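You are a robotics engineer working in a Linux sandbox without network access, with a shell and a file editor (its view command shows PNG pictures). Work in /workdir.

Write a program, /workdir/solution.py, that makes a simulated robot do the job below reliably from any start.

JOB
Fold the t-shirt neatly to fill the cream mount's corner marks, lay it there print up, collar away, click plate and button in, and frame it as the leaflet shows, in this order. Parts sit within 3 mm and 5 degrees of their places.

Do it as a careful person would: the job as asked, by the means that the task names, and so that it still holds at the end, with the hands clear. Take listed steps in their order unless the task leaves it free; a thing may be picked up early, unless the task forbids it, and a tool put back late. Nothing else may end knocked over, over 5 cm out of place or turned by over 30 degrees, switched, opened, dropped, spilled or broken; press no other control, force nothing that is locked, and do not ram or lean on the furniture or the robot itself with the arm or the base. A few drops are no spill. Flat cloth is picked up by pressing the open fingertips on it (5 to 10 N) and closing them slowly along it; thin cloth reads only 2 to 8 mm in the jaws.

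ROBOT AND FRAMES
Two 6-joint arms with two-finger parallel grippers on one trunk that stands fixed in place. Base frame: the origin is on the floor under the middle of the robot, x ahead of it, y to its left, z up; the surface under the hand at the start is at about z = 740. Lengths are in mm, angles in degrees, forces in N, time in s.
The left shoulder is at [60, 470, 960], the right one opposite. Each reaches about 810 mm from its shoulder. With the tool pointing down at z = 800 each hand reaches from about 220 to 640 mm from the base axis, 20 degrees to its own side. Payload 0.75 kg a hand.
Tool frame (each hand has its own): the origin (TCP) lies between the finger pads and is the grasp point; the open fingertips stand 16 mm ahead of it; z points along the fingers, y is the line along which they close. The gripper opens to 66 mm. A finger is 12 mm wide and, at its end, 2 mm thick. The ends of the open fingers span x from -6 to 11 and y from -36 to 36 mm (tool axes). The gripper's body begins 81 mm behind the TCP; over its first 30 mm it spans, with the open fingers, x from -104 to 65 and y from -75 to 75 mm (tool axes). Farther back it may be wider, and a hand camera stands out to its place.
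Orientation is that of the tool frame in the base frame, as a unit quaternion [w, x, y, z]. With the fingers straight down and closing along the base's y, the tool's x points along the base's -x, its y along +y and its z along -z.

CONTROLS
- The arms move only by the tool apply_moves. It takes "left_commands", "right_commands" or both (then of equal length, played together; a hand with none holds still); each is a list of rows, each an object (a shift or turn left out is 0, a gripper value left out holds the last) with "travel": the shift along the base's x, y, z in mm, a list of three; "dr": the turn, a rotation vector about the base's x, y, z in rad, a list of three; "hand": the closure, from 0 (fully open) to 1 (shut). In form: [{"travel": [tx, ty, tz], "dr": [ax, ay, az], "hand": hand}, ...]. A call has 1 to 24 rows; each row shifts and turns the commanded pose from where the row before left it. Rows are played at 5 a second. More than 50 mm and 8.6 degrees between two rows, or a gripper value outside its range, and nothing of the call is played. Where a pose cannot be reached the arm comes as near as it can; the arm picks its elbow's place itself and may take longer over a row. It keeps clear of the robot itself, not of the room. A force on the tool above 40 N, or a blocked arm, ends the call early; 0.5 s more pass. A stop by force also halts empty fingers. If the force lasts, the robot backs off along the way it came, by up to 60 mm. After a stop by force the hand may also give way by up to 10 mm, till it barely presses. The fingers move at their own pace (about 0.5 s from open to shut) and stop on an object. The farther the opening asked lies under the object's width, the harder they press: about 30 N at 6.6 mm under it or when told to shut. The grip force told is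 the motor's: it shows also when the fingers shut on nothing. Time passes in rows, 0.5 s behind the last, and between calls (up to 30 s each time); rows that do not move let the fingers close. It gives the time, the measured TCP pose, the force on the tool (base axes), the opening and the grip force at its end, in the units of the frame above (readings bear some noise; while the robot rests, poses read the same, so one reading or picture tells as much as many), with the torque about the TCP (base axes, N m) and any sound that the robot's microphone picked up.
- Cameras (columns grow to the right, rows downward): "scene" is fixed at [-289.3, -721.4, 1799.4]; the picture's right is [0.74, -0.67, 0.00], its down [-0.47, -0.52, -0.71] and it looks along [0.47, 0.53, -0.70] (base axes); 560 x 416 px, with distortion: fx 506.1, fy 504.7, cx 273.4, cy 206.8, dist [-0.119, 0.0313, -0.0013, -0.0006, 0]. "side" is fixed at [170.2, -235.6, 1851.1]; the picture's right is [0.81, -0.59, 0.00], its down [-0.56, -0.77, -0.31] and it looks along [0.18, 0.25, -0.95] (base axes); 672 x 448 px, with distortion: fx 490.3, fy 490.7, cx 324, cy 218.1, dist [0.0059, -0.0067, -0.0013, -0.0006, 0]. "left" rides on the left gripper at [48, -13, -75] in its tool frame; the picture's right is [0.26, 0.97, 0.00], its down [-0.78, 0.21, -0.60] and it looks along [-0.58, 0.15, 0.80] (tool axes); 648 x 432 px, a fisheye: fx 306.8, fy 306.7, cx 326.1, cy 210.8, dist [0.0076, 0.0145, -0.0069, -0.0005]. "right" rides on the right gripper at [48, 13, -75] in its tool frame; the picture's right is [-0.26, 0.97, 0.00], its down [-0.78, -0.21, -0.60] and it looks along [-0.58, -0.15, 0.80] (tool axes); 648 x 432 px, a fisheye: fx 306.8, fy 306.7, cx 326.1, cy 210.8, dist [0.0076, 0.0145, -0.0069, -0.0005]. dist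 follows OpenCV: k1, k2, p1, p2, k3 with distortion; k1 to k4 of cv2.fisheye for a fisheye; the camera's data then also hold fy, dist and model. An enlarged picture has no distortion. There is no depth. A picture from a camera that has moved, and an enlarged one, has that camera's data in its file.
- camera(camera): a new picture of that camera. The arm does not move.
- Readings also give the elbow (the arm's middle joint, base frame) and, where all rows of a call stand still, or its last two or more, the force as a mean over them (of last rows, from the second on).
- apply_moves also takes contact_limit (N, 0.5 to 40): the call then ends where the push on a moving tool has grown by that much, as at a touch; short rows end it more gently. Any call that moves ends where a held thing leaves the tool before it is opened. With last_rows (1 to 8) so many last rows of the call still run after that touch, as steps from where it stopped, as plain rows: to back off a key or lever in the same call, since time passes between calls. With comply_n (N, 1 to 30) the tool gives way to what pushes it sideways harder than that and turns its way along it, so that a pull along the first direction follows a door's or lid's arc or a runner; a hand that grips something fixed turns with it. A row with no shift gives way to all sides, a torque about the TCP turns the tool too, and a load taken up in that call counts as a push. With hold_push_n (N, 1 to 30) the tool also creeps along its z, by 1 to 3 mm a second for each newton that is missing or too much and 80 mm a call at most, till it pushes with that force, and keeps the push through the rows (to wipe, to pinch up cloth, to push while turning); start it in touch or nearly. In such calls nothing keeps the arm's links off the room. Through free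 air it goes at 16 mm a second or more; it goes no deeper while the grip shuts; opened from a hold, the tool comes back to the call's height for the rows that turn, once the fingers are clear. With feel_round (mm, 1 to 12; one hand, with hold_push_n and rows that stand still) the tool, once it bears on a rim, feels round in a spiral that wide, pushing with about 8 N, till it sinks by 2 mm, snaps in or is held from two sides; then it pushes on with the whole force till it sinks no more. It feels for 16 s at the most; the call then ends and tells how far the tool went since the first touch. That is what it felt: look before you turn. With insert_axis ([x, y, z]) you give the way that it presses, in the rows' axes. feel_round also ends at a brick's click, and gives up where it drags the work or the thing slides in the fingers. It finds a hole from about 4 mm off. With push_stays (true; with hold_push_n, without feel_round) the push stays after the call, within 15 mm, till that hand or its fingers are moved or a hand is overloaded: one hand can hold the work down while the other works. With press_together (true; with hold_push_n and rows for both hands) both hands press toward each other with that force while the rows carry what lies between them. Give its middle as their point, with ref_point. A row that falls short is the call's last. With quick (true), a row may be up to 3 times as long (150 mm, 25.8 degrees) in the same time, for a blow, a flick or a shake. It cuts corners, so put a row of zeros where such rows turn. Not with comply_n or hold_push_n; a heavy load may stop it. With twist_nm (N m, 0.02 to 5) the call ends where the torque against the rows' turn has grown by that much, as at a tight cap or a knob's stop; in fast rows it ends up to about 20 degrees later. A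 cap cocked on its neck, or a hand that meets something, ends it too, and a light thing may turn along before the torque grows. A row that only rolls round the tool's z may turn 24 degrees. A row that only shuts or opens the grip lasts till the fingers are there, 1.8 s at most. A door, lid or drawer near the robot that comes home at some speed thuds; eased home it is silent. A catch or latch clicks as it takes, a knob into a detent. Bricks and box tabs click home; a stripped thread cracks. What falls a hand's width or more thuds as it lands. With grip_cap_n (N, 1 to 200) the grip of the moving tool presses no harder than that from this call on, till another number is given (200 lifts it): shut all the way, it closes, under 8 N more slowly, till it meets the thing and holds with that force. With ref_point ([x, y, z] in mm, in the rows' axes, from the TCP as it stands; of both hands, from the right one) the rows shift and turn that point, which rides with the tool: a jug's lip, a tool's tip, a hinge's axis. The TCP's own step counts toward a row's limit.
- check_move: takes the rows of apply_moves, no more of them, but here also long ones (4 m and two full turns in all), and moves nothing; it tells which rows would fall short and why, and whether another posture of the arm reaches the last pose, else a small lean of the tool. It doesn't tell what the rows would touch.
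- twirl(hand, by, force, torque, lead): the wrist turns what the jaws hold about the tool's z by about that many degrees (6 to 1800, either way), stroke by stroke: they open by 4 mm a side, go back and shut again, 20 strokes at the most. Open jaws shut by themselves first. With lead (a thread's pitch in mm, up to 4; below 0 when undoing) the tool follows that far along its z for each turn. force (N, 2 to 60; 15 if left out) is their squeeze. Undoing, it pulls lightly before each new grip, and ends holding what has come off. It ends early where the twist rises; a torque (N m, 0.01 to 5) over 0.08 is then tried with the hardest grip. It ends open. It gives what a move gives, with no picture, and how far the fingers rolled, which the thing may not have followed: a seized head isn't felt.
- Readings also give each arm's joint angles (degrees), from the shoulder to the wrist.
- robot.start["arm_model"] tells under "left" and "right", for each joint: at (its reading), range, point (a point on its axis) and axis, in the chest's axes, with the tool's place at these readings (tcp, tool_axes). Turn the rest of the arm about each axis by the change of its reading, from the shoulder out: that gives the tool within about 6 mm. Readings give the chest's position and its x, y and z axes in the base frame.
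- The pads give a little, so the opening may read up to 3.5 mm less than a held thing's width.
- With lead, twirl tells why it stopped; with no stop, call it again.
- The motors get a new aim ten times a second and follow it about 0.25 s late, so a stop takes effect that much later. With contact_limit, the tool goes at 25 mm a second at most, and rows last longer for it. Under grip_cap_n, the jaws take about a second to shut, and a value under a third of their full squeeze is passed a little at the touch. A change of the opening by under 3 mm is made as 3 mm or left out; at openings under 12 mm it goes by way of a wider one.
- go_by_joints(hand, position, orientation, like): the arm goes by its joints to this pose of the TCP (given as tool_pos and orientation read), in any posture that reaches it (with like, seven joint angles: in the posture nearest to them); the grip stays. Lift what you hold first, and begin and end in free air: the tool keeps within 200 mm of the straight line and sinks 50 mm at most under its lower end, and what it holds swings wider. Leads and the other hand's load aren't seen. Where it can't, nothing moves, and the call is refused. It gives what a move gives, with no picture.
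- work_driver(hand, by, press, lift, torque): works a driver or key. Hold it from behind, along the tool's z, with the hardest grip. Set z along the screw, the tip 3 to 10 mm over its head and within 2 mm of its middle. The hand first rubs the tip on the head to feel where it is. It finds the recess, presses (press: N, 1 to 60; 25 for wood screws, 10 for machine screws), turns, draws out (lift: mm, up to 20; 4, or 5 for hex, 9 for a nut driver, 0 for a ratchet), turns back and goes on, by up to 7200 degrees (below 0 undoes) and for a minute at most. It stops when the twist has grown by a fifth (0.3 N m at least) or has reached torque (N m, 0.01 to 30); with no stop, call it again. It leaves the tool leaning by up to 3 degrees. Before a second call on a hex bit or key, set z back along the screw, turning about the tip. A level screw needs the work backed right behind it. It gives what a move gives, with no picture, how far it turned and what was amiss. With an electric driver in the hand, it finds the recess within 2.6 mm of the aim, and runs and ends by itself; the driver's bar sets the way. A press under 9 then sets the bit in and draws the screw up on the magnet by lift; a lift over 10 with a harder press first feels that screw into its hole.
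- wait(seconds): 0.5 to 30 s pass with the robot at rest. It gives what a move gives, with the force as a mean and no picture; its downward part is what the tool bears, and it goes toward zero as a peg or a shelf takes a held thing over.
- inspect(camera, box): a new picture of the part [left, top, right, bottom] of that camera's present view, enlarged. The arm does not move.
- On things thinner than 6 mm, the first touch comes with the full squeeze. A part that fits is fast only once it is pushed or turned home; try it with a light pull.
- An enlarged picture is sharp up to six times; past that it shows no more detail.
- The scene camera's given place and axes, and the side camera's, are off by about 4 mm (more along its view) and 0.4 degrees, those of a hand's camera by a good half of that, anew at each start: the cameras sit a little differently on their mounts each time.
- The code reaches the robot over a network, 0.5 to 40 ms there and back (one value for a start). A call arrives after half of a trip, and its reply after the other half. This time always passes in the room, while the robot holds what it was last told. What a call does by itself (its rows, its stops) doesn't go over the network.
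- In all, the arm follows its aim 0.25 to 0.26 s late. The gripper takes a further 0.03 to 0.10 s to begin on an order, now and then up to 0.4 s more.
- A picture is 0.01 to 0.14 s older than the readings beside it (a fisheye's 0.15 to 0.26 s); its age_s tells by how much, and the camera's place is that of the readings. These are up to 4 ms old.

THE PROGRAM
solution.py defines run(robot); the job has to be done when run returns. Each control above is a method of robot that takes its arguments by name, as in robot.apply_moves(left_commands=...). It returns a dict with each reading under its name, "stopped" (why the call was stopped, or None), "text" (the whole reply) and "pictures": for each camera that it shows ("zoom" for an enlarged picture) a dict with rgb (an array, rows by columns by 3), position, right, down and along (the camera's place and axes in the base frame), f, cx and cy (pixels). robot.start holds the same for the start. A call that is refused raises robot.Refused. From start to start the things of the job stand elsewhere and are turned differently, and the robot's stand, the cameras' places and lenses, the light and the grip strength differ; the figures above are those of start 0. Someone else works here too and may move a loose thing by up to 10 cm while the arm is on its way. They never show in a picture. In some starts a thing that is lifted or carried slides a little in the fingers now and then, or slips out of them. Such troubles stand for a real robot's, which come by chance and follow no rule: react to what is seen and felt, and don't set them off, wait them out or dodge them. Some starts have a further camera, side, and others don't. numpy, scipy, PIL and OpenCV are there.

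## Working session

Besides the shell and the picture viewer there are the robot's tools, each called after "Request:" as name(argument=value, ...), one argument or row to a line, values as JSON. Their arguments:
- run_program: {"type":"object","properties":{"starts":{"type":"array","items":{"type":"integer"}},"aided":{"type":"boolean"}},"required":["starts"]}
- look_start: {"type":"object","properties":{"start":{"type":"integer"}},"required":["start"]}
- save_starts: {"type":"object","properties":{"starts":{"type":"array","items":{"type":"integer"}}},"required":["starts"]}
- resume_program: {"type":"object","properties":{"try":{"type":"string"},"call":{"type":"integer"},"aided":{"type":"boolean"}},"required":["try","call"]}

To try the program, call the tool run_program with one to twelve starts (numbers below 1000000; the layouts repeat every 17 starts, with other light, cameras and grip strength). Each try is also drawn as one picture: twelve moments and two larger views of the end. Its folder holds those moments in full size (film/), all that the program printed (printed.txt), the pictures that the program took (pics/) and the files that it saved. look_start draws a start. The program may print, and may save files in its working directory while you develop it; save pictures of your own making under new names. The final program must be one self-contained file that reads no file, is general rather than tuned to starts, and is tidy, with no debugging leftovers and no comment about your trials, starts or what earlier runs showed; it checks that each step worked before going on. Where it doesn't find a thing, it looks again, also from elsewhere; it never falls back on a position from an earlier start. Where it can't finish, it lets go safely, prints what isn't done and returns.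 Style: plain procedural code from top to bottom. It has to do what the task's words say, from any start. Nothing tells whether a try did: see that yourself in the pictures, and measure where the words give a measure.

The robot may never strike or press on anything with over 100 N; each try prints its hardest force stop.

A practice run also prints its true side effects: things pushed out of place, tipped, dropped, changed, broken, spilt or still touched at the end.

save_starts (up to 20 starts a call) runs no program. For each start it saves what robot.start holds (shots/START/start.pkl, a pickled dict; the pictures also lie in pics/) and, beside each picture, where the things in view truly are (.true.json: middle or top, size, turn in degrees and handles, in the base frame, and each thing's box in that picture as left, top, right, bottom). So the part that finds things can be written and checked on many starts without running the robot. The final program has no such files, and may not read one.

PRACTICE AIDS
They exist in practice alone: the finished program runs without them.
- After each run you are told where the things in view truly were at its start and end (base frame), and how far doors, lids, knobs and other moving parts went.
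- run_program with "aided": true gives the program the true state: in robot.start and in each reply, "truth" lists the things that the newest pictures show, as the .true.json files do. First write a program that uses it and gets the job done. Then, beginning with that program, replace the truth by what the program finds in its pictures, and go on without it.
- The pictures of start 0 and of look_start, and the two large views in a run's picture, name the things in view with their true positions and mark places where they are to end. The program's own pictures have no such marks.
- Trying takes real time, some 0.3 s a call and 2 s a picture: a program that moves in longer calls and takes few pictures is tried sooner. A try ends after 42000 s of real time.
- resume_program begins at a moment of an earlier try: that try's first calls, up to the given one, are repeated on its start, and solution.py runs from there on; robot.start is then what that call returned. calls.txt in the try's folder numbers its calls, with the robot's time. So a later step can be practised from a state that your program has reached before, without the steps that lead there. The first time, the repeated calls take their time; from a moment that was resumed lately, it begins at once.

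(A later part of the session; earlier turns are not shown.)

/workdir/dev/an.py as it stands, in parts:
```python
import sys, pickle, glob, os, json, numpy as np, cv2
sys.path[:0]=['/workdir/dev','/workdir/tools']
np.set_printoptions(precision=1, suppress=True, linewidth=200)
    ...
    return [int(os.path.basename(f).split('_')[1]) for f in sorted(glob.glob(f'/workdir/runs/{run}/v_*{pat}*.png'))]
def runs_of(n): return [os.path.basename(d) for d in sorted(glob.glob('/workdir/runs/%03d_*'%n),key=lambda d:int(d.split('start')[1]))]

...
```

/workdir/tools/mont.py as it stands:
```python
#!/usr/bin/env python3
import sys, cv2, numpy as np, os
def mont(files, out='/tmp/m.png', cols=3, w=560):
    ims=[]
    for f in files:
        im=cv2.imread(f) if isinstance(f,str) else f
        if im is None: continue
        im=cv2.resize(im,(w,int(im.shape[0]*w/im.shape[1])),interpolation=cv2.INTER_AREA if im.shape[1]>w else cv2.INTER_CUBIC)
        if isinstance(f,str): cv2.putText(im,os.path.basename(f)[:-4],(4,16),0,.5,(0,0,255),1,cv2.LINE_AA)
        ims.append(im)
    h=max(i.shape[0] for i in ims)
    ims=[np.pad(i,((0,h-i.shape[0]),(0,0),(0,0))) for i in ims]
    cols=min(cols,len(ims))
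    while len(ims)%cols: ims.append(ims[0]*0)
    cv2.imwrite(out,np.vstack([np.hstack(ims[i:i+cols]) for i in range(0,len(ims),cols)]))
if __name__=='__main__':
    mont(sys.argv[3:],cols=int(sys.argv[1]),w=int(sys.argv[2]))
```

View /tmp/m1.png

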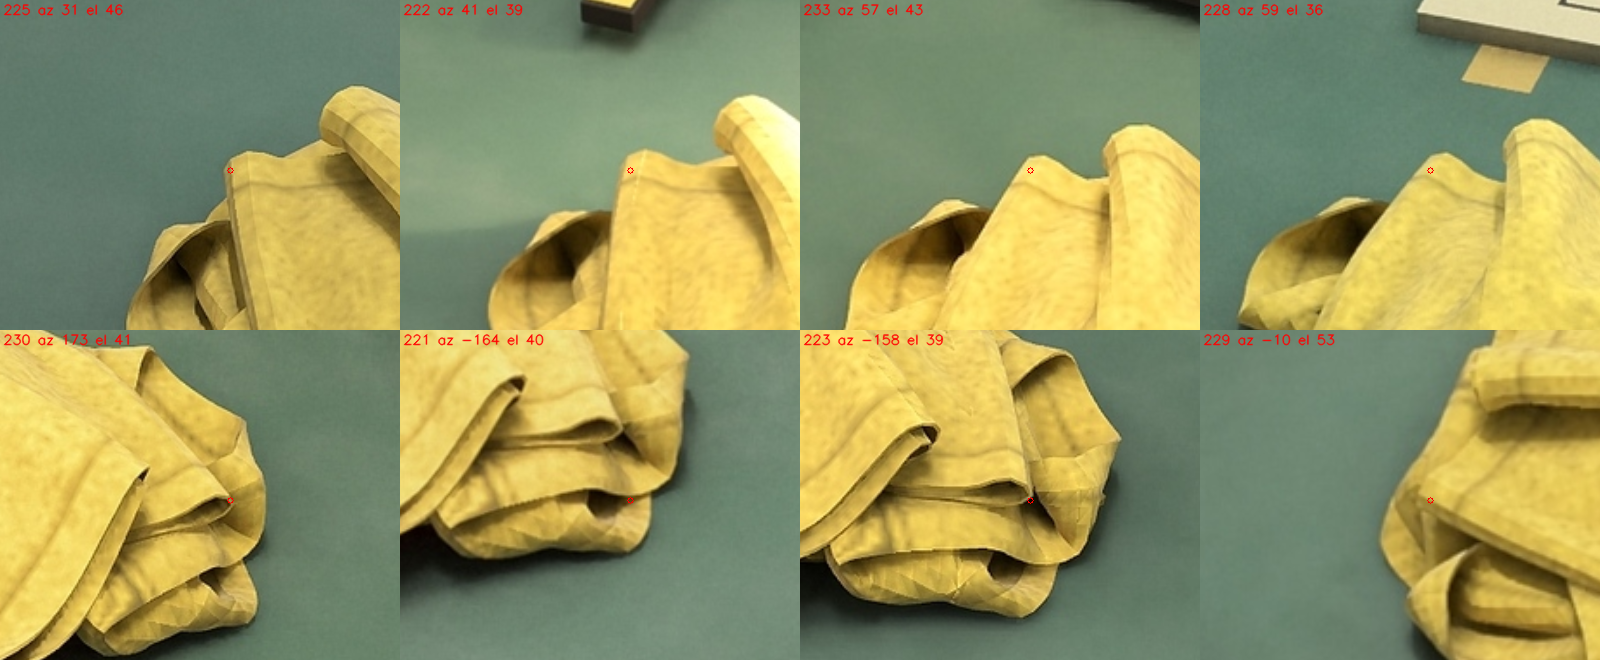

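View /tmp/m.png

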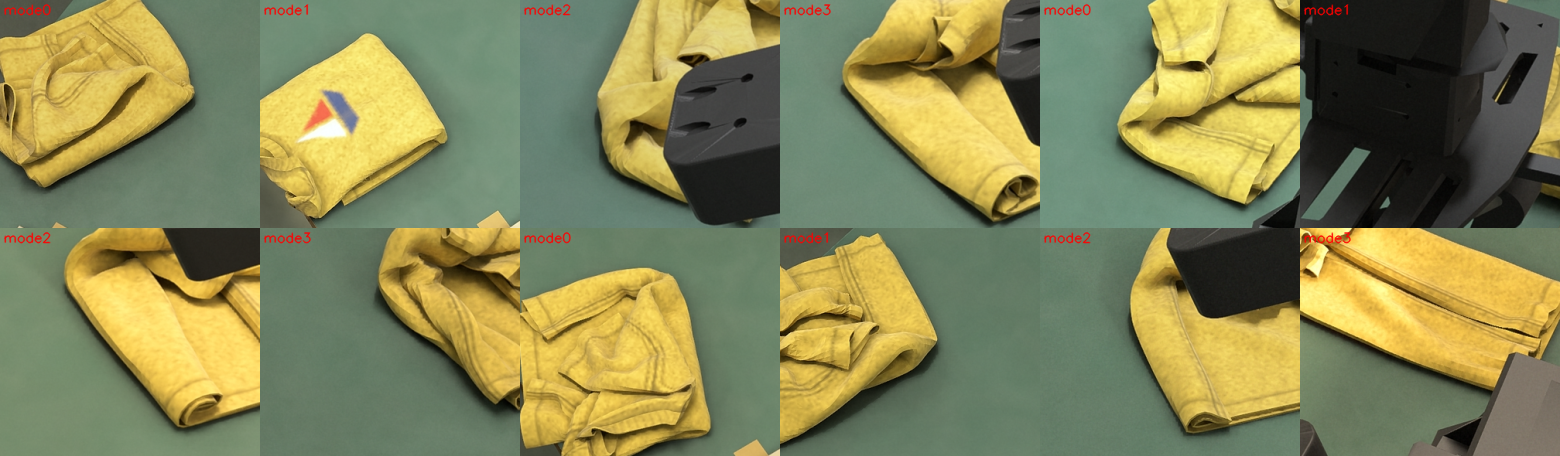

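```bash
cd /workdir && cat > /tmp/a2.py <<'E'
import sys,glob,cv2,numpy as np
sys.path.insert(0,'/workdir/tools')
from mont import mont
ims=[]
for r in (12,13,14,15,16,17,18,20,21,22,23):
    d=glob.glob('/workdir/runs/%03d_*'%r)[0]
    fs=glob.glob(d+'/v_*packet_side.png')
    if not fs: continue
    im=cv2.imread(fs[-1]); h,w=im.shape[:2]; im=im[h//6:h*5//6,w//4:w*3//4]; im=cv2.resize(im,(250,int(250*im.shape[0]/im.shape[1])),interpolation=cv2.INTER_AREA)
    cv2.putText(im,'%d'%r,(3,14),0,.45,(0,0,255),1,cv2.LINE_AA); ims.append(im)
mont(ims,cols=6,w=250)
E
python3 /tmp/a2.py; cp /tmp/m.png /tmp/m1.png; for r in 020 021 022 023 025 026; do stat -c '%y %n' runs/${r}_*/solution.py runs/${r}_*/log.txt | cut -c12-19,36-; tail -n 30 runs/${r}_*/log.txt | grep -oE 'real [0-9./]+' | tail -1; done; tools/v 36 'packets,hung,laids' 6 280
```

```text
01:17:19 runs/020_start188/solution.py
01:19:25 runs/020_start188/log.txt
real 0.7/125
01:19:56 runs/021_start188/solution.py
01:22:14 runs/021_start188/log.txt
real 0.5/137
01:22:42 runs/022_start188/solution.py
01:24:32 runs/022_start188/log.txt
real 0.7/109
01:25:00 runs/023_start188/solution.py
01:27:28 runs/023_start188/log.txt
real 0.6/147
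01:38:09 runs/025_start18/solution.py
02:06:20 runs/025_start18/log.txt
real 0.6/52
02:08:18 runs/026_start18/solution.py
02:10:42 runs/026_start18/log.txt
real 0.7/142
```

View /tmp/m1.png

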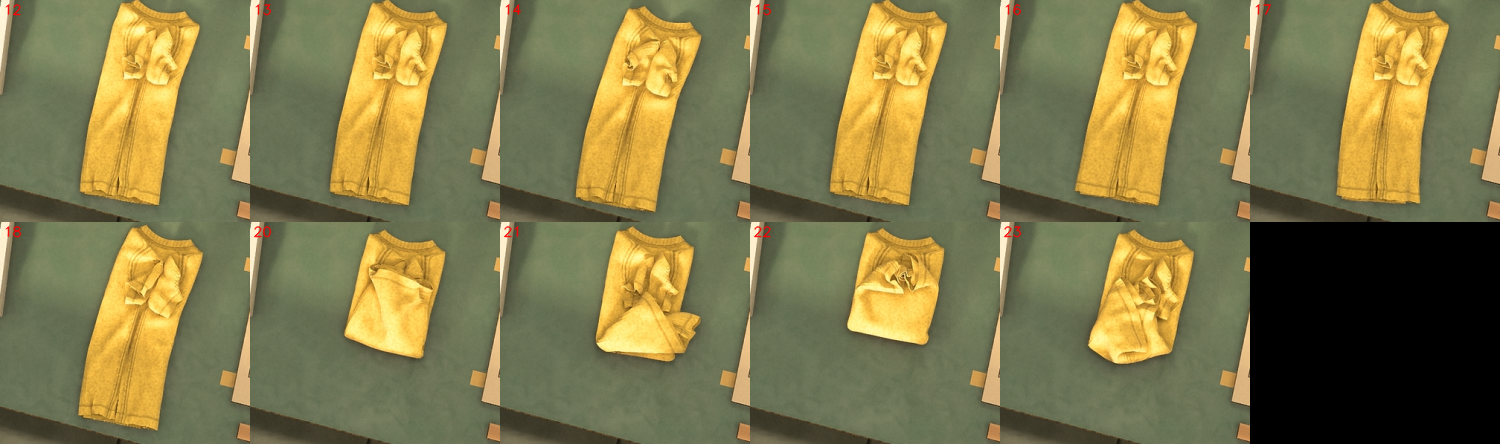

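View /tmp/m.png

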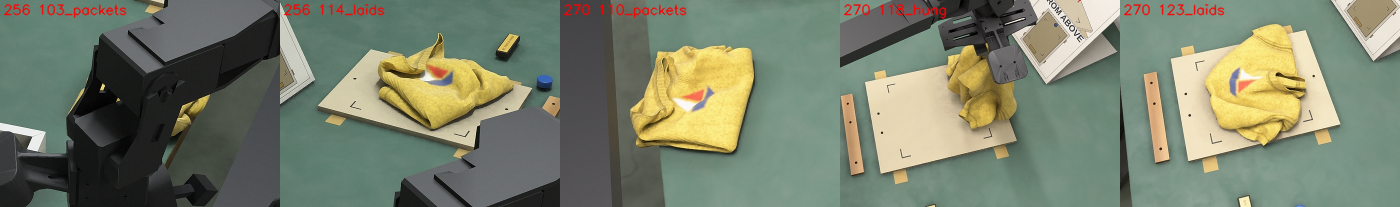

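```bash
cd /workdir && cat > /tmp/a.py <<'E'
exec(open('/workdir/dev/an.py').read())
cams={}
for d in sorted(glob.glob('/workdir/shots/*')):
    st=pickle.load(open(d+'/start.pkl','rb')); cams[int(os.path.basename(d))]={k:np.array(st['pictures'][k]['position']) for k in ('scene','side')}
for r in (30,31,34,36):
  for run in runs_of(r):
    f=sorted(glob.glob(f'/workdir/runs/{run}/state/1.pkl'))
    if f:
        st=pickle.load(open(f[0],'rb')); cams[int(run.split('start')[1])]={k:np.array(st['cameras'][k]['position']) for k in ('scene','side')}
pickle.dump(cams,open('/tmp/cams.pkl','wb'))
for k in ('side','scene'):
    P=np.array([c[k] for c in cams.values()]); print(k,len(P),P.min(0),P.max(0))
print(cams[267]); print(np.array(sorted([c['side'].round() for c in cams.values()],key=lambda p:p[1]))[::4].astype(int).tolist())
print(np.array(sorted([c['scene'].round() for c in cams.values()],key=lambda p:p[1]))[::3].astype(int).tolist())
st=pickle.load(open('/workdir/shots/0/start.pkl','rb')); print([(j['at'],j['range']) for j in st['arm_model']['right']['joints']] if 'joints' in st['arm_model']['right'] else st['arm_model']['right'])
E
python3 /tmp/a.py
```

```text
side 73 [ -595.3 -1010.2  1788.6] [ 732.9  725.9 2264.1]
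scene 73 [ -347.  -1269.9  1379.6] [ 829.1 1060.7 2030. ]
{'scene': array([ 719.9, -876. , 1650.9]), 'side': array([ -595.3, -1010.2,  2143.4])}
[[-595, -1010, 2143], [170, -236, 1851], [451, -202, 1874], [189, -138, 1857], [-89, -112, 2134], [142, -84, 1870], [147, -76, 1948], [41, -37, 2192], [591, -12, 1863], [210, 2, 1857], [187, 22, 1850], [161, 55, 1857], [202, 69, 1831], [8, 79, 1854], [688, 125, 1829], [183, 142, 1805], [196, 171, 1854], [24, 230, 1845], [-302, 726, 2102]]
[[-110, -1270, 1940], [-185, -1208, 1838], [650, -897, 1483], [720, -876, 1651], [288, -844, 1460], [114, -767, 1380], [365, -735, 1673], [67, -702, 1899], [336, -639, 1620], [802, -588, 1683], [758, -553, 1583], [748, -527, 1612], [118, -457, 1676], [163, -415, 1664], [806, 334, 1637], [758, 425, 1572], [-228, 552, 1728], [117, 680, 1533], [768, 741, 1460], [117, 772, 1403], [122, 796, 1767], [231, 836, 1408], [244, 846, 1390], [-33, 934, 1748], [26, 1061, 1602]]
{'at': [51.08, 12.22, 0.0, 85.8, 0.02, 83.23, 50.73], 'range': [[-175.0, 175.0], [-104.0, 70.0], [0.0, 0.0], [2.0, 178.0], [-175.0, 175.0], [-105.0, 126.0], [-175.0, 175.0]], 'point': [[60.0, -470.0, -48.1], [60.0, -470.0, 0.0], [60.0, -470.0, 0.0], [136.5, -375.3, 280.6], [260.9, -221.2, 252.7], [323.1, -144.2, 238.8], [321.6, -145.9, 134.0]], 'axis': [[0.0, 0.0, 1.0], [-0.778, 0.6282, 0.0], [0.0, 0.0, 0.0], [-0.778, 0.6282, 0.0], [0.6221, 0.7704, -0.1394], [-0.778, 0.6283, 0.0003], [-0.0139, -0.0168, -0.9998]], 'slides': [False, False, False, False, False, False, False], 'tcp': [320.4, -147.5, 39.1], 'tool_axes': [[-0.9999, -0.0051, 0.0132], [-0.0053, 0.9998, -0.0167], [-0.0131, -0.0168, -0.9998]]}
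```

```bash
cd /workdir && ls && wc -l dev/*.py && cat dev/base.py
```

```text
__pycache__
dev
old
pics
runs
shots
solution.py
start0
tools
   57 dev/an.py
  256 dev/base.py
   89 dev/devtools.py
   18 dev/geo.py
  158 dev/p_1vision.py
  168 dev/p_2calib.py
  106 dev/p_3things.py
  175 dev/p_4parts.py
   82 dev/p_5frame.py
  105 dev/p_6shirt.py
  218 dev/p_7fold.py
 1432 total
"""Folds the t-shirt onto the mount, clicks plate and button in and sets the frame round it."""
from types import SimpleNamespace

import cv2
import numpy as np
from scipy.optimize import least_squares
from scipy.spatial import cKDTree
from scipy.spatial.transform import Rotation

HANDS = ('left', 'right')
SIDE = {'left': 1, 'right': -1}
UP = np.array([0.0, 0.0, 1.0])
TABLE = 740.0
BOARD = TABLE + 9
TIP = 16.0
UPPER_ARM, FOREARM, WRIST, ELBOW_SET = 305.9, 300.0, 199.8, 11.3
STIFFNESS = 1000 * np.array([230, 230, 200, 80, 80, 80])

robot = None
S = SimpleNamespace()


class Stuck(Exception):
    """A step of the job could not be done."""


# ---------------------------------------------------------------- geometry

def vec(*a):
    return np.array(a, float)


def norm(v):
    return float(np.linalg.norm(v))


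def unit(v):
    return np.asarray(v, float) / max(norm(v), 1e-9)


def turn(rotation_vector):
    return Rotation.from_rotvec(rotation_vector).as_matrix()


def rotvec(R):
    return Rotation.from_matrix(R).as_rotvec()


def about_up(angle):
    return turn(UP * np.radians(angle))


def heading(angle):
    return about_up(angle)[:, 0]


def angle_of(v):
    return float(np.degrees(np.arctan2(v[1], v[0])))


def nearest(angle, to, period=180):
    return to + (angle - to + period / 2) % period - period / 2


def level(p, z=TABLE):
    return vec(p[0], p[1], z)


def attitude(yaw=0.0, lean=(0.0, 0.0)):
    """Fingers down, turned by yaw from closing along y, tips leaning toward lean (degrees, in x and y)."""
    return turn(np.radians([lean[1], -lean[0], 0.0])) @ about_up(yaw) @ np.diag([-1.0, 1.0, -1.0])


# ---------------------------------------------------------------- the arms

def shoulder(hand):
    return vec(60, 470 * SIDE[hand], 960)


def bearing(hand, p):
    return angle_of(np.asarray(p, float) - shoulder(hand))


def posture(hand, p, R):
    """Elbow and wrist for a tool pose, and by how much the arm could stretch farther."""
    wrist = p - WRIST * R[:, 2]
    w = wrist - shoulder(hand)
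    d = norm(w)
    spread = np.arccos(np.clip((UPPER_ARM ** 2 + d * d - FOREARM ** 2) / (2 * UPPER_ARM * d), -1, 1))
    tilt = np.arctan2(norm(w[:2]), w[2]) - spread
    elbow = shoulder(hand) + UPPER_ARM * (np.sin(tilt) * heading(angle_of(w)) + np.cos(tilt) * UP)
    return elbow, wrist, min(UPPER_ARM + FOREARM - 4 - d, 4 * (67 + ELBOW_SET - np.degrees(tilt)))


def arm_effects(hand, p, R, point):
    """Shift of a point on the tool and turn of the tool, for a radian of each joint and a mm of the arm's foot."""
    elbow, wrist, _ = posture(hand, p, R)
    across, forearm = heading(bearing(hand, wrist) + 90), unit(wrist - elbow)
    axes = [(shoulder(hand), UP), (shoulder(hand), across), (elbow, across), (wrist, forearm),
            (wrist, unit(np.cross(forearm, R[:, 2]))), (wrist, R[:, 2])]
    return np.c_[np.transpose([np.r_[np.cross(axis, point - origin), axis] for origin, axis in axes]), np.eye(6, 3)]


def offset_pose(hand, p, R, sign):
    """From a pose as read to the true one (sign 1) or back (sign -1)."""
    x = sign * arm_effects(hand, p, R, p) @ S.arm_error[hand]
    return p + x[:3], turn(x[3:]) @ R


def read_pose(hand):
    w, x, y, z = S.now[hand + '_orientation']
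    return vec(*S.now[hand + '_tool_pos']), Rotation.from_quat([x, y, z, w]).as_matrix()


def pose(hand):
    """True place of the fingertips' middle, and attitude."""
    p, R = offset_pose(hand, *read_pose(hand), 1)
    return p + TIP * R[:, 2], R


def tip_of(hand):
    return pose(hand)[0]


def aim_of(hand):
    return S.aim[hand][0]


def force(hand):
    return vec(*S.now[hand + '_contact_force'])


def gap(hand):
    return S.now[hand + '_finger_gap']


def note(reply):
    S.now.update({k: v for k, v in reply.items() if k != 'pictures'})
    return reply


def command_for(hand, p, R, push):
    """The pose to command so that the arm comes to read p, R while its fingertips push down with a force.

    It leads by the joints' sag, by their friction and by how far they yield to that force.
    """
    J = arm_effects(hand, p, R, p)[:, :6]
    before, Q = S.reading[hand]
    weights = np.repeat([1, 200], 3)
    turned = np.linalg.lstsq(J * weights[:, None], np.r_[p - before, rotvec(R @ Q.T)] * weights, rcond=0.02)[0]
    S.sense[hand], S.reading[hand] = np.clip(S.sense[hand] + np.degrees(turned) / 0.12, -1, 1), (p, R)
    elbow, wrist, _ = posture(hand, p, R)
    reach, forearm = norm((wrist - shoulder(hand))[:2]), norm((wrist - elbow)[:2])
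    sag, play = vec(0, -0.0024 * reach, -0.002 * forearm, 0, 0, 0), vec(0.28, 0.0013 * reach, 0.0019 * forearm, 0.06, 0.12, 0.28)
    yielded = -push * arm_effects(hand, p, R, p + TIP * R[:, 2])[2, :6] / STIFFNESS
    lead = J @ (np.radians(sag + play * S.sense[hand]) + yielded)
    return p + lead[:3], turn(lead[3:]) @ R


def take_stand(hand, keep_aim=False):
    """Reckons the next rows from where the hand has got to."""
    if not keep_aim:
        S.aim[hand], S.push[hand] = pose(hand), 0.0
    S.reading[hand] = read_pose(hand)
    S.sent[hand] = command_for(hand, *read_pose(hand), S.push[hand])


def begin(given):
    global robot
    robot = given
    S.now, S.reading, S.sent, S.aim, S.opening, S.push = {}, {}, {}, {}, {}, {}
    S.sense = {h: np.zeros(6) for h in HANDS}
    S.arm_error = {h: np.zeros(9) for h in HANDS}
    S.lens_error = {name: np.zeros(6) for name in robot.start['pictures']}
    S.cameras = {name: {**c, 'rgb': None, 'size': c['rgb'].shape[1::-1]} for name, c in robot.start['pictures'].items()}
    note(robot.start)
    for h in HANDS:
        take_stand(h)
        S.opening[h] = min(gap(h), 66.0)


def within_reach(hand, tip, R):
    """The attitude, leant outward as little as the reach to this point asks for."""
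    axis = heading(bearing(hand, tip) - 90)
    for angle in range(70):
        leant = turn(np.radians(angle) * axis) @ R
        if posture(hand, tip - TIP * leant[:, 2], leant)[2] > 0:
            return leant
    raise Stuck('the %s hand cannot reach %s' % (hand, np.round(tip)))


def way(tip=None, R=None, opening=None, push=0.0, speed=240.0, rows=1):
    """A waypoint of the fingertips; place, attitude and opening stay as they are if left out."""
    return SimpleNamespace(state=(tip, R, opening, push), speed=speed, rows=rows)


def plan(legs):
    """Poses, openings and pushes, row by row, for legs that each give a waypoint by hand. The hands keep in step."""
    hands = [h for h in HANDS if any(h in leg for leg in legs)]
    at = {h: (*S.aim[h], S.opening[h], S.push[h]) for h in hands}
    steps = []
    for leg in legs:
        to, n = dict(at), 1
        for h, w in leg.items():
            to[h] = tuple(old if new is None else new for old, new in zip(at[h], w.state))
            angle = np.degrees(norm(rotvec(to[h][1] @ at[h][1].T)))
            n = max(n, w.rows, int(np.ceil(norm(to[h][0] - at[h][0]) * 5 / w.speed - 1e-6)), int(np.ceil(angle / 8)))
        for s in np.arange(1, n + 1) / n:
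            step = {}
            for h in hands:
                tip, opening, push = (at[h][i] + s * (to[h][i] - at[h][i]) for i in (0, 2, 3))
                step[h] = (tip, within_reach(h, tip, turn(s * rotvec(to[h][1] @ at[h][1].T)) @ at[h][1]), opening, push)
            steps.append(step)
        at = to
    return steps


def rows_for(step):
    """Command rows by hand that lead to one planned step, each within a row's limits."""
    moves = {}
    for h, (tip, R, opening, push) in step.items():
        p, Q = command_for(h, *offset_pose(h, tip - TIP * R[:, 2], R, -1), push)
        moves[h] = (p - S.sent[h][0], rotvec(Q @ S.sent[h][1].T), 1 - float(np.clip(opening, 0, 66)) / 66)
        S.sent[h], S.aim[h], S.opening[h], S.push[h] = (p, Q), (tip, R), opening, push
    n = 1 + int(max(max(norm(shift) / 49.9, np.degrees(norm(spin)) / 8.55) for shift, spin, _ in moves.values()))
    return n * [{h: {'travel': (shift / n).tolist(), 'dr': (spin / n).tolist(), 'hand': closure}
                 for h, (shift, spin, closure) in moves.items()}]


def move(legs, **options):
    """Plays the legs. True if they were played to their end."""
    rows = [row for step in plan(legs) for row in rows_for(step)]
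    hands, done = list(rows[0]), True
    while rows and done:
        reply = note(robot.apply_moves(**{h + '_commands': [row[h] for row in rows[:24]] for h in hands}, **options))
        rows, done = rows[24:], not (reply['stopped'] or 'out of reach' in reply['text'])
    for h in hands:
        take_stand(h, keep_aim=done)
    return done


def go(hand, *ways, **options):
    return move([{hand: w} for w in ways], **options)


def go_both(*pairs, **options):
    return move([dict(zip(HANDS, pair)) for pair in pairs], **options)


def settle(*hands, within=1.5, degrees=1.0, rounds=3):
    """Goes on toward their aims till the hands rest there."""
    for _ in range(rounds):
        off = [h for h in hands if norm((aim_of(h) - tip_of(h)) * (1, 1, 0.6)) > within
               or np.degrees(norm(rotvec(S.aim[h][1] @ pose(h)[1].T))) > degrees]
        if not off or not move([{h: way() for h in off}]):
            break
```

```bash
cd /workdir && cat dev/p_7fold.py && cat /tmp/e.py && cat dev/devtools.py
```

```text
# ---------------------------------------------------------------- handling cloth

def stand_back(*hands):
    hands = hands or HANDS
    move([{h: way(level(aim_of(h), max(aim_of(h)[2], 860))) for h in hands}, {h: rest(h) for h in hands}])


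def level_grip(hand, point, yaw):
    """An attitude near this yaw that reaches a point with both fingertips level."""
    outward = bearing(hand, point)
    for share in np.linspace(0, 1, 7):
        turned = yaw + share * (nearest(outward, yaw) - yaw)
        for lean in range(0, 46 if share == 1 else 21, 2):
            R = attitude(turned, lean * heading(nearest(turned, outward, 180) if abs(nearest(turned, outward, 360) - outward) > 90 else turned))
            if posture(hand, point - TIP * R[:, 2], R)[2] > 12:
                return R
    return R


def holds_cloth(*hands):
    return all(0.8 < gap(h) < 20 for h in hands)


def touching(point, R, opening):
    """Where the fingertips' middle is when their lowest corner rests on a point."""
    rise = max(3 * R[2, 0], -8.7 * R[2, 0]) + opening / 2 * abs(R[2, 1])
    return point + rise * UP - level(R[:, 0], 0) * (3 - 12 * np.clip(R[2, 0], -0.33, 0.33))


def pinch(spots, opening=30, thickness=3, push=None):
    """Pinches up cloth. spots gives by hand a point on the surface under it, an attitude and the way into the cloth."""
    push = push or V['push']
    for attempt in range(3):
        def tips(width, rise, **options):
            return {h: way(touching(point + 4 * attempt * inward, R, width) + rise * UP, R, width, **options)
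                    for h, (point, R, inward) in spots.items()}

        move([tips(opening, 30 if attempt else 90), tips(opening, thickness + 12)])
        settle(*spots, within=2.5, degrees=1.5, rounds=2)
        move([tips(opening, thickness / 2, rows=2), tips(opening, thickness / 2, push=push - 1, rows=2),
              tips(0, thickness / 3, push=push, rows=4), tips(0, thickness / 3, push=push - 1, rows=2)])
        say('pinch', [(h, aim_of(h), tip_of(h) - aim_of(h), round(force(h)[2]), gap(h)) for h in spots])
        move([{h: way(tip_of(h) + 16 * UP, rows=2) for h in spots}])
        spots = {h: spot for h, spot in spots.items() if not holds_cloth(h)}
        if not spots:
            return True
        push += 2
    return False


def release(*hands, opening=30, away=None):
    """Opens the fingers and draws them out of the cloth."""
    away = away or {h: 0 * UP for h in hands}
    move([{h: way() for h in hands}, {h: way(opening=opening) for h in hands},
          {h: way(aim_of(h) + away[h] - 30 * S.aim[h][1][:, 2], speed=100) for h in hands}])


def swing(ends, heights, pointed=0.0, n=8, speed=140, attitudes=None):
    """Carries what the hands hold over to their ends, in arcs that are round or more pointed."""
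    starts = {h: S.aim[h] for h in ends}
    legs = []
    for t in np.linspace(0, np.pi, n + 1)[1:]:
        s = (1 - np.cos(t)) / 2
        rise = (1 - pointed) * np.sin(t) + pointed * (1 - abs(2 * s - 1))
        legs.append({h: way(tip + s * (ends[h] - tip) + rise * heights[h] * UP,
                            turn(s * rotvec((attitudes or {}).get(h, R) @ R.T)) @ R, speed=speed) for h, (tip, R) in starts.items()})
    return move(legs)


def draw_heap(heap):
    """Drags the heap by its sleeve tip, off what lies under it and till the left hand can reach its hem corner."""
    shift = next(shift for shift in np.arange(60, 400, 10)[:, None] * heading(100)
                 if norm((heap.corner + shift - shoulder('left'))[:2]) < 640)
    point = heap.sleeve + heap.R @ vec(-10, -14, 0)
    if pinch({'right': (point, level_grip('right', point, heap.yaw + 45), heading(heap.yaw - 130))}, 26):
        go('right', way(level(point + shift + 40 * unit(shift), TABLE + 14), speed=150))
    release('right')
    stand_back('right')


def take_hem(heap):
    """Takes the hem corner that sticks out of the heap in the left hand, and the one on its top in the right."""
    corner = heap.corner + heap.R @ vec(10, -9, 0)
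    if not pinch({'left': (corner, level_grip('left', corner, heap.yaw - 65), heading(heap.yaw - 50))}, 36):
        return False
    go('left', way(heap.corner + heap.R @ vec(33, 60, 40), attitude(heap.yaw - 65, 26 * heading(heap.yaw - 90))))
    for x, y, z, opening in V['scoops']:
        other = on_shirt(heap, x, y, TABLE + z)
        R = within_reach('right', other - 10 * UP, attitude(heap.yaw + 6))
        go('right', way(other + 70 * UP, R, opening), way(other + 40 * UP))
        settle('right', within=3, degrees=2, rounds=1)
        go('right', way(touching(other, R, opening), speed=100), way(touching(other, R, 0) - UP, opening=0, rows=3), way(rows=2), way(other + 50 * UP))
        say('hem', gap('left'), gap('right'))
        if holds_cloth('right'):
            break
    return holds_cloth(*HANDS)


def lay_out():
    """Lifts the shirt by its hem corners and lays it toward the robot, so that it lies face down, collar away."""
    def both(x, z, width=122, lean=20, speed=240):
        return [way(vec(S.edge + x, S.lane + SIDE[h] * width, z), attitude(0, (lean, -SIDE[h] * lean)), speed=speed) for h in HANDS]

    laid = go_both(both(147, 950, 90), both(177, 1130), both(292, 1100), both(302, 1070), both(217, 950, lean=12),
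                   both(127, 840, lean=4), both(27, 765, lean=0), both(12, 752, lean=0, speed=60))
    release(*HANDS, opening=24)
    stand_back()
    return laid


def fold_in(shirt, hand, s, inset, slack, height, roll=0):
    """Folds the shirt's edge on a hand's side over the fold line, taking it this far from the hem."""
    side, yaw = SIDE[hand], angle_of(shirt.R[:, 0])
    d, inward = side_edge(shirt, s, side) - inset, -side * shirt.R[:, 1]
    point = on_shirt(shirt, s, side * d)
    R = level_grip(hand, point, yaw - side * 15 * (s > 100))
    if pinch({hand: (point, R, inward)}, V['open']):
        end = tip_of(hand) + (2 * (d - FOLD) - slack) * inward
        swing({hand: level(end, TABLE + height)}, {hand: 0.65 * (d - FOLD)}, n=6, attitudes={hand: turn(np.radians(side * roll) * shirt.R[:, 0]) @ R})
    release(hand, opening=22, away={hand: 6 * inward})
    stand_back(hand)


def fold_in_half(shirt):
    """Folds the collar end over onto the hem, a shoulder in each hand."""
    spots, ends, attitudes = {}, {}, {}
    for h in HANDS:
        outward = shirt.R @ unit(vec(1, 1.3 * SIDE[h], 0))
        corner = farthest(shirt.line, on_shirt(shirt, 328, SIDE[h] * FOLD), outward)
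        point = level(corner - V['inset'] * unit(shirt.R @ vec(1, SIDE[h], 0)))
        yaw = bearing(h, point)
        spots[h] = (point, within_reach(h, point - 15 * UP, attitude(yaw, 30 * heading(yaw))), -outward)
        s, d, _ = (point - shirt.origin) @ shirt.R
        ends[h], attitudes[h] = on_shirt(shirt, 328 - s, d, TABLE + 24), attitude(-SIDE[h] * 35, (0, -SIDE[h] * 20))
    if pinch(spots, V['shoulder'], 8):
        swing(ends, {h: V['height'] for h in HANDS}, V['pointed'], 10, 180, attitudes)
    release(*HANDS, opening=26, away={h: -8 * shirt.R[:, 0] for h in HANDS})
    stand_back()


TRAIL = 140.0


def find_packet(name, centre, toward):
    shirt = find_shirt(name, centre, 170)
    packet = box_round(shirt.line, toward)
    say(name, packet.middle - centre, 'yaw %.1f size %.0f %.0f fill %.2f' % (packet.yaw, packet.length, packet.width, shirt.area / packet.length / packet.width))
    return packet


def tow(axle, facing, stops, last):
    """Waypoints that lead the packet, which trails the hand like a cart, from stop to stop and turn it to a last heading."""
    ways = []
    for stop in stops + [None]:
        ahead = nearest(last if stop is None else angle_of(stop - axle), facing, 360)
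        for angle in np.linspace(facing, ahead, 2 + int(abs(ahead - facing) / 8))[1:]:
            ways.append(way(level(axle + TRAIL * heading(angle), TABLE + V['tow']), attitude(angle + 80), speed=140))
        if stop is not None:
            axle, facing = stop, ahead
            ways.append(way(level(axle + TRAIL * heading(ahead), TABLE + V['tow']), speed=140))
    return ways


def tow_to_mount(packet):
    ahead = heading(packet.yaw)
    point = level(packet.middle + (packet.length / 2 - V['lead']) * ahead)
    if pinch({'right': (point, level_grip('right', point, packet.yaw + 90), -ahead)}, V['grab'], 12):
        end = on_mount(V['lead'] - packet.length / 2, 0, BOARD + 10)
        go('right', way(level(point + 40 * ahead, TABLE + V['tow']), speed=100),
           *tow(point + (40 - TRAIL) * ahead, packet.yaw, [on_mount(-25, 190), end + vec(TRAIL + 20, 0, 0)], -180), way(end, attitude(-90), speed=60))
    keep('towed', view(S.mount, 170))
    release('right', opening=V['grab'])
    stand_back('right')


def lift_to_mount(packet):
    ahead, half = heading(packet.yaw), packet.length / 2
    point = level(packet.middle + (half - V['lead']) * ahead)
    if pinch({'right': (point, level_grip('right', point, packet.yaw + 90), -ahead)}, V['grab'], 12):
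        hang = packet.length + 35
        go('right', way(point - 30 * ahead + 85 * UP, speed=180), way(point - 120 * ahead + hang * UP, attitude(packet.yaw + 80), speed=200),
           way(on_mount(40, 150, BOARD + hang), attitude(0)), way(on_mount(half + 5, 0, BOARD + hang - 10), attitude(-90, (10, 0))))
        keep('hung', view(on_mount(60, 0, 830), 170, 'scene'))
        go('right', *[way(on_mount(x, 0, BOARD + z), speed=160) for x, z in ((half - 30, 2 * half - 12), (0, 1.25 * half), (40 - half, 50))],
           way(on_mount(V['lead'] - half, 0, BOARD + 12), attitude(-90), speed=100))
    release('right', opening=V['grab'])
    stand_back('right')


def clear_way():
    """Moves frame, plate and button from where the shirt is to be folded. Gives the heap, ready to be taken."""
    S.edge = S.mount[0] - 220
    S.lane = min(max(S.mount[1] + 275, 0), S.mount[1] + 420)
    for _ in range(4):
        frame = find_frame()
        if frame.top[1] - abs(frame.R[1, :2]) @ FRAME > S.lane + 175:
            break
        shift_frame('left', frame, vec(S.mount[0] - 30, min(S.lane + 330, S.mount[1] + 715), 0), 25)
        stand_back('left')
    for _ in range(3):
        parked, heap = park_parts(), find_heap()
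        if parked and norm((heap.corner - shoulder('left'))[:2]) < 665:
            return heap
        draw_heap(heap)
    raise Stuck('the way was not cleared')


def park_parts():
    found = True
    for name, place in (('plate', on_mount(-60, -200)), ('button', on_mount(20, -210))):
        line = look_for(name)
        found &= line is not None
        if line is not None and line.mean(0)[1] > S.mount[1] - 110:
            park_part(name, place)
            stand_back('right')
    return found
def run(r):
    global V
    dev_begin(r); i=[0,1,2,3,4,5,6,8,9,12,14,15].index(start_no()%17)
    sc=[(49.5,-110.5,8,30),(53.5,-114.5,6,40),(56,-108,6,36)]
    V=dict(push=[7,10][i%2],scoops=[sc[i%3],(46,-104,5,40),(50,-106,3,50)],open=[30,24][i//2%2],hem=[(6,8,0),(6,18,0),(3,12,20)][i//4],inset=15,shoulder=[24,32][i//2%2],height=[130,115][i//3%2],pointed=1,tow=30,lead=[10,4][i//2%2],grab=[36,44][i//2%2],lift=i%4!=1)
    say(V)
    try:
        calibrate(); heap=clear_way()
        if not take_hem(heap): raise Stuck('hem')
        lay_out(); s=find_laid('flat'); shirt(); folded=[]
        if np.percentile(s.misses,90)>15: raise Stuck('not flat')
        for at in (255,13):
            for h in HANDS:
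                if at>100: fold_in(s,h,at,14,8,20)
                else: fold_in(s,h,at,V['hem'][0],V['hem'][1],14,V['hem'][2])
                folded.append((SIDE[h],at)); s=find_laid('fold%d'%len(folded),s,folded)
        fold_in_half(s)
        p=find_packet('packet',on_shirt(s,75,0,755),0); snap('packets',p.middle,150,'scene'); (lift_to_mount if V['lift'] else tow_to_mount)(p)
        find_packet('laid',on_mount(0,0,760),0); snap('laids',S.mount,160,'scene'); shirt()
    except Stuck as e: say('STUCK',e)
    except Exception:
        import traceback; say('CRASH',traceback.format_exc())
    done()


# ---- development harness
import pickle, time, os, sys, glob, copy, json
class Logged:
    def __init__(s, r, n=0):
        s.r, s.n, s.start, s.Refused = r, n, r.start, r.Refused
        s.t0 = time.time(); s.pending = False
        s.log = open('log.txt', 'w')
    def flush(s):
        if s.pending:
            os.makedirs('state', exist_ok=True)
            pickle.dump({**vars(S), **s.after}, open('state/%d.pkl' % s.n, 'wb'))
    def __getattr__(s, name):
        f = getattr(s.r, name)
        def call(**k):
            s.flush()
            t = time.time(); rep = f(**k); s.n += 1; s.pending = True
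            s.after = copy.deepcopy({k: getattr(S, k) for k in ('sent', 'aim', 'opening', 'sense', 'reading', 'push')})
            s.after['_fix'] = [(h, not (rep['stopped'] or 'out of reach' in rep['text'] or 'hold_push_n' in k)) for h in HANDS if h + '_commands' in k]
            o = {a: (len(b) if a.endswith('commands') else b) for a, b in k.items()}
            line = '#%d %s %s real %.1f/%.0f' % (s.n, name, o, time.time() - t, time.time() - s.t0)
            if 'time_s' in rep:
                line += ' t=%.1f' % rep['time_s']
                for h in HANDS:
                    if h + '_commands' in k or name == 'wait':
                        note(rep); line += ' | %s %s e%s F%s g%.1f' % (h[0], tip_of(h).round().astype(int).tolist(), (tip_of(h) - aim_of(h)).round(1).tolist(), [round(f) for f in rep[h + '_contact_force']], rep[h + '_finger_gap'])
                extra = [l for l in rep['text'].split('\n') if not l.startswith(('time_s', 'left_', 'right_', 'chest')) and 'joints allow' not in l and not l.startswith('stops so far') or 'stopped' in l]
                line += ' ' + str(extra) if extra else ''
            if rep.get('stopped'): line += ' STOP ' + str(rep['stopped'])
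            s.log.write(line + '\n'); s.log.flush()
            os.makedirs('shots', exist_ok=True)
            for c, p in rep.get('pictures', {}).items():
                q = dict(p); q['rgb'] = cv2.imencode('.jpg', p['rgb'][:, :, ::-1], [cv2.IMWRITE_JPEG_QUALITY, 97])[1]
                pickle.dump({'cam': q, 'name': k.get('camera'), 'zoom': c == 'zoom', 'now': {a: b for a, b in S.now.items() if a not in ('text', 'arm_model')}, 'truth': rep.get('truth'), 'S': {a: b for a, b in vars(S).items() if a not in ('now', 'truth')}}, open('shots/%d.pkl' % s.n, 'wb'))
            if rep.get('truth'): S.truth = {**getattr(S, 'truth', {}), **{t['name'].split()[-1]: t for t in rep['truth']}}
            return rep
        return call
def say(*a):
    robot.log.write(' '.join(str(x) for x in a) + '\n'); robot.log.flush()
def dev_begin(r, run=None, call=0, state=None):
    global robot
    np.set_printoptions(precision=1, suppress=True, linewidth=200)
    if run is None:
        begin(Logged(r))
    else:
        robot = Logged(r, call)
        vars(S).update(pickle.load(open('/workdir/runs/%s/state/%d.pkl' % (run, state or call), 'rb')))
        vars(S).setdefault('push', dict(left=0., right=0.))
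        for h, keep_aim in vars(S).pop('_fix'): take_stand(h, keep_aim)
    if r.start.get('truth'): S.truth = {**getattr(S, 'truth', {}), **{t['name'].split()[-1]: t for t in r.start['truth']}}
def keep(name, c):
    cv2.imwrite('v_%03d_%s.png' % (robot.n, name), c['rgb'][:, :, ::-1]); return c
def snap(name, centre=(460, 30, 745), half=230, cam=None):
    return keep(name, view(vec(*centre), half, cam))
def shirt():
    t = S.truth['t-shirt']; say('shirt', {k: t.get(k) for k in ('centre', 'own_corners', 'neck', 'lies_open', 'top_z')}); return t
def start_no(): return int(os.getcwd().split('start')[-1].split('_')[0])
def run_no(): return int(os.path.basename(os.getcwd()).split('_')[0])
def layout_truth():
    th = {}
    for f in glob.glob('/workdir/shots/%d/pics/*.true.json' % (start_no() % 17)):
        for t in json.load(open(f))['things']: th[t['name'].split()[-1]] = t
    S.truth = {**th, **getattr(S, 'truth', {})}
def done(): robot.flush()
def angles(hand, p, R):
    e, w, spare = posture(hand, p, R); az = bearing(hand, w); o = heading(az)
    up = np.degrees(np.arctan2((e - shoulder(hand)) @ o, (e - shoulder(hand))[2])); fore = np.arctan2((w - e) @ o, (w - e)[2])
    roll, pitch, spin = Rotation.from_matrix((about_up(az) @ turn([0, fore, 0])).T @ R).as_euler('ZYZ', degrees=True)
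    return vec(az, up - ELBOW_SET, np.degrees(fore) - up + ELBOW_SET, roll, pitch, spin, spare)
def body_points(tip, R, opening):
    op = opening / 2; P = []
    for lo, hi in (((-25, -77, -100), (25, 77, -65)), ((-110, -27, -135), (-45, 27, -92)), ((42, -25, -92), (67, 25, -68)), ((-35, -35, -230), (35, 35, -100)), ((-27, -op - 26, -62), (27, op + 26, -50)), ((-6, -op - 2, 14), (8, op + 2, 16))):
        P.append(np.stack(np.meshgrid(*[np.linspace(a, b, max(2, int((b - a) / 14) + 1)) for a, b in zip(lo, hi)]), -1).reshape(-1, 3))
    return np.vstack(P) @ R.T + tip - TIP * R[:, 2]
_plan = plan
def plan(legs):
    from scipy.spatial import cKDTree
    steps = _plan(legs); worst = 999; told = set()
    for i, st in enumerate(steps):
        for h, (tip, R, g, _) in st.items():
            q = angles(h, tip - TIP * R[:, 2], R)
            if h not in told and not (q[6] > -1 and 12 < q[4] < 125 and abs(q[5]) < 173 and abs(q[3]) < 100 and q[2] < 172): say('UNREACHABLE', h, i, tip, q); told.add(h)
        both = [(st.get(h) or (*S.aim[h], S.opening[h]))[:3] for h in HANDS]
        if norm(both[0][0] - both[1][0]) < 330:
            d = cKDTree(body_points(*both[0])).query(body_points(*both[1]))[0].min()
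            if d < worst: worst, k = d, i
    if worst < 22: say('CLOSE', round(worst), 'row', k)
    return steps
```

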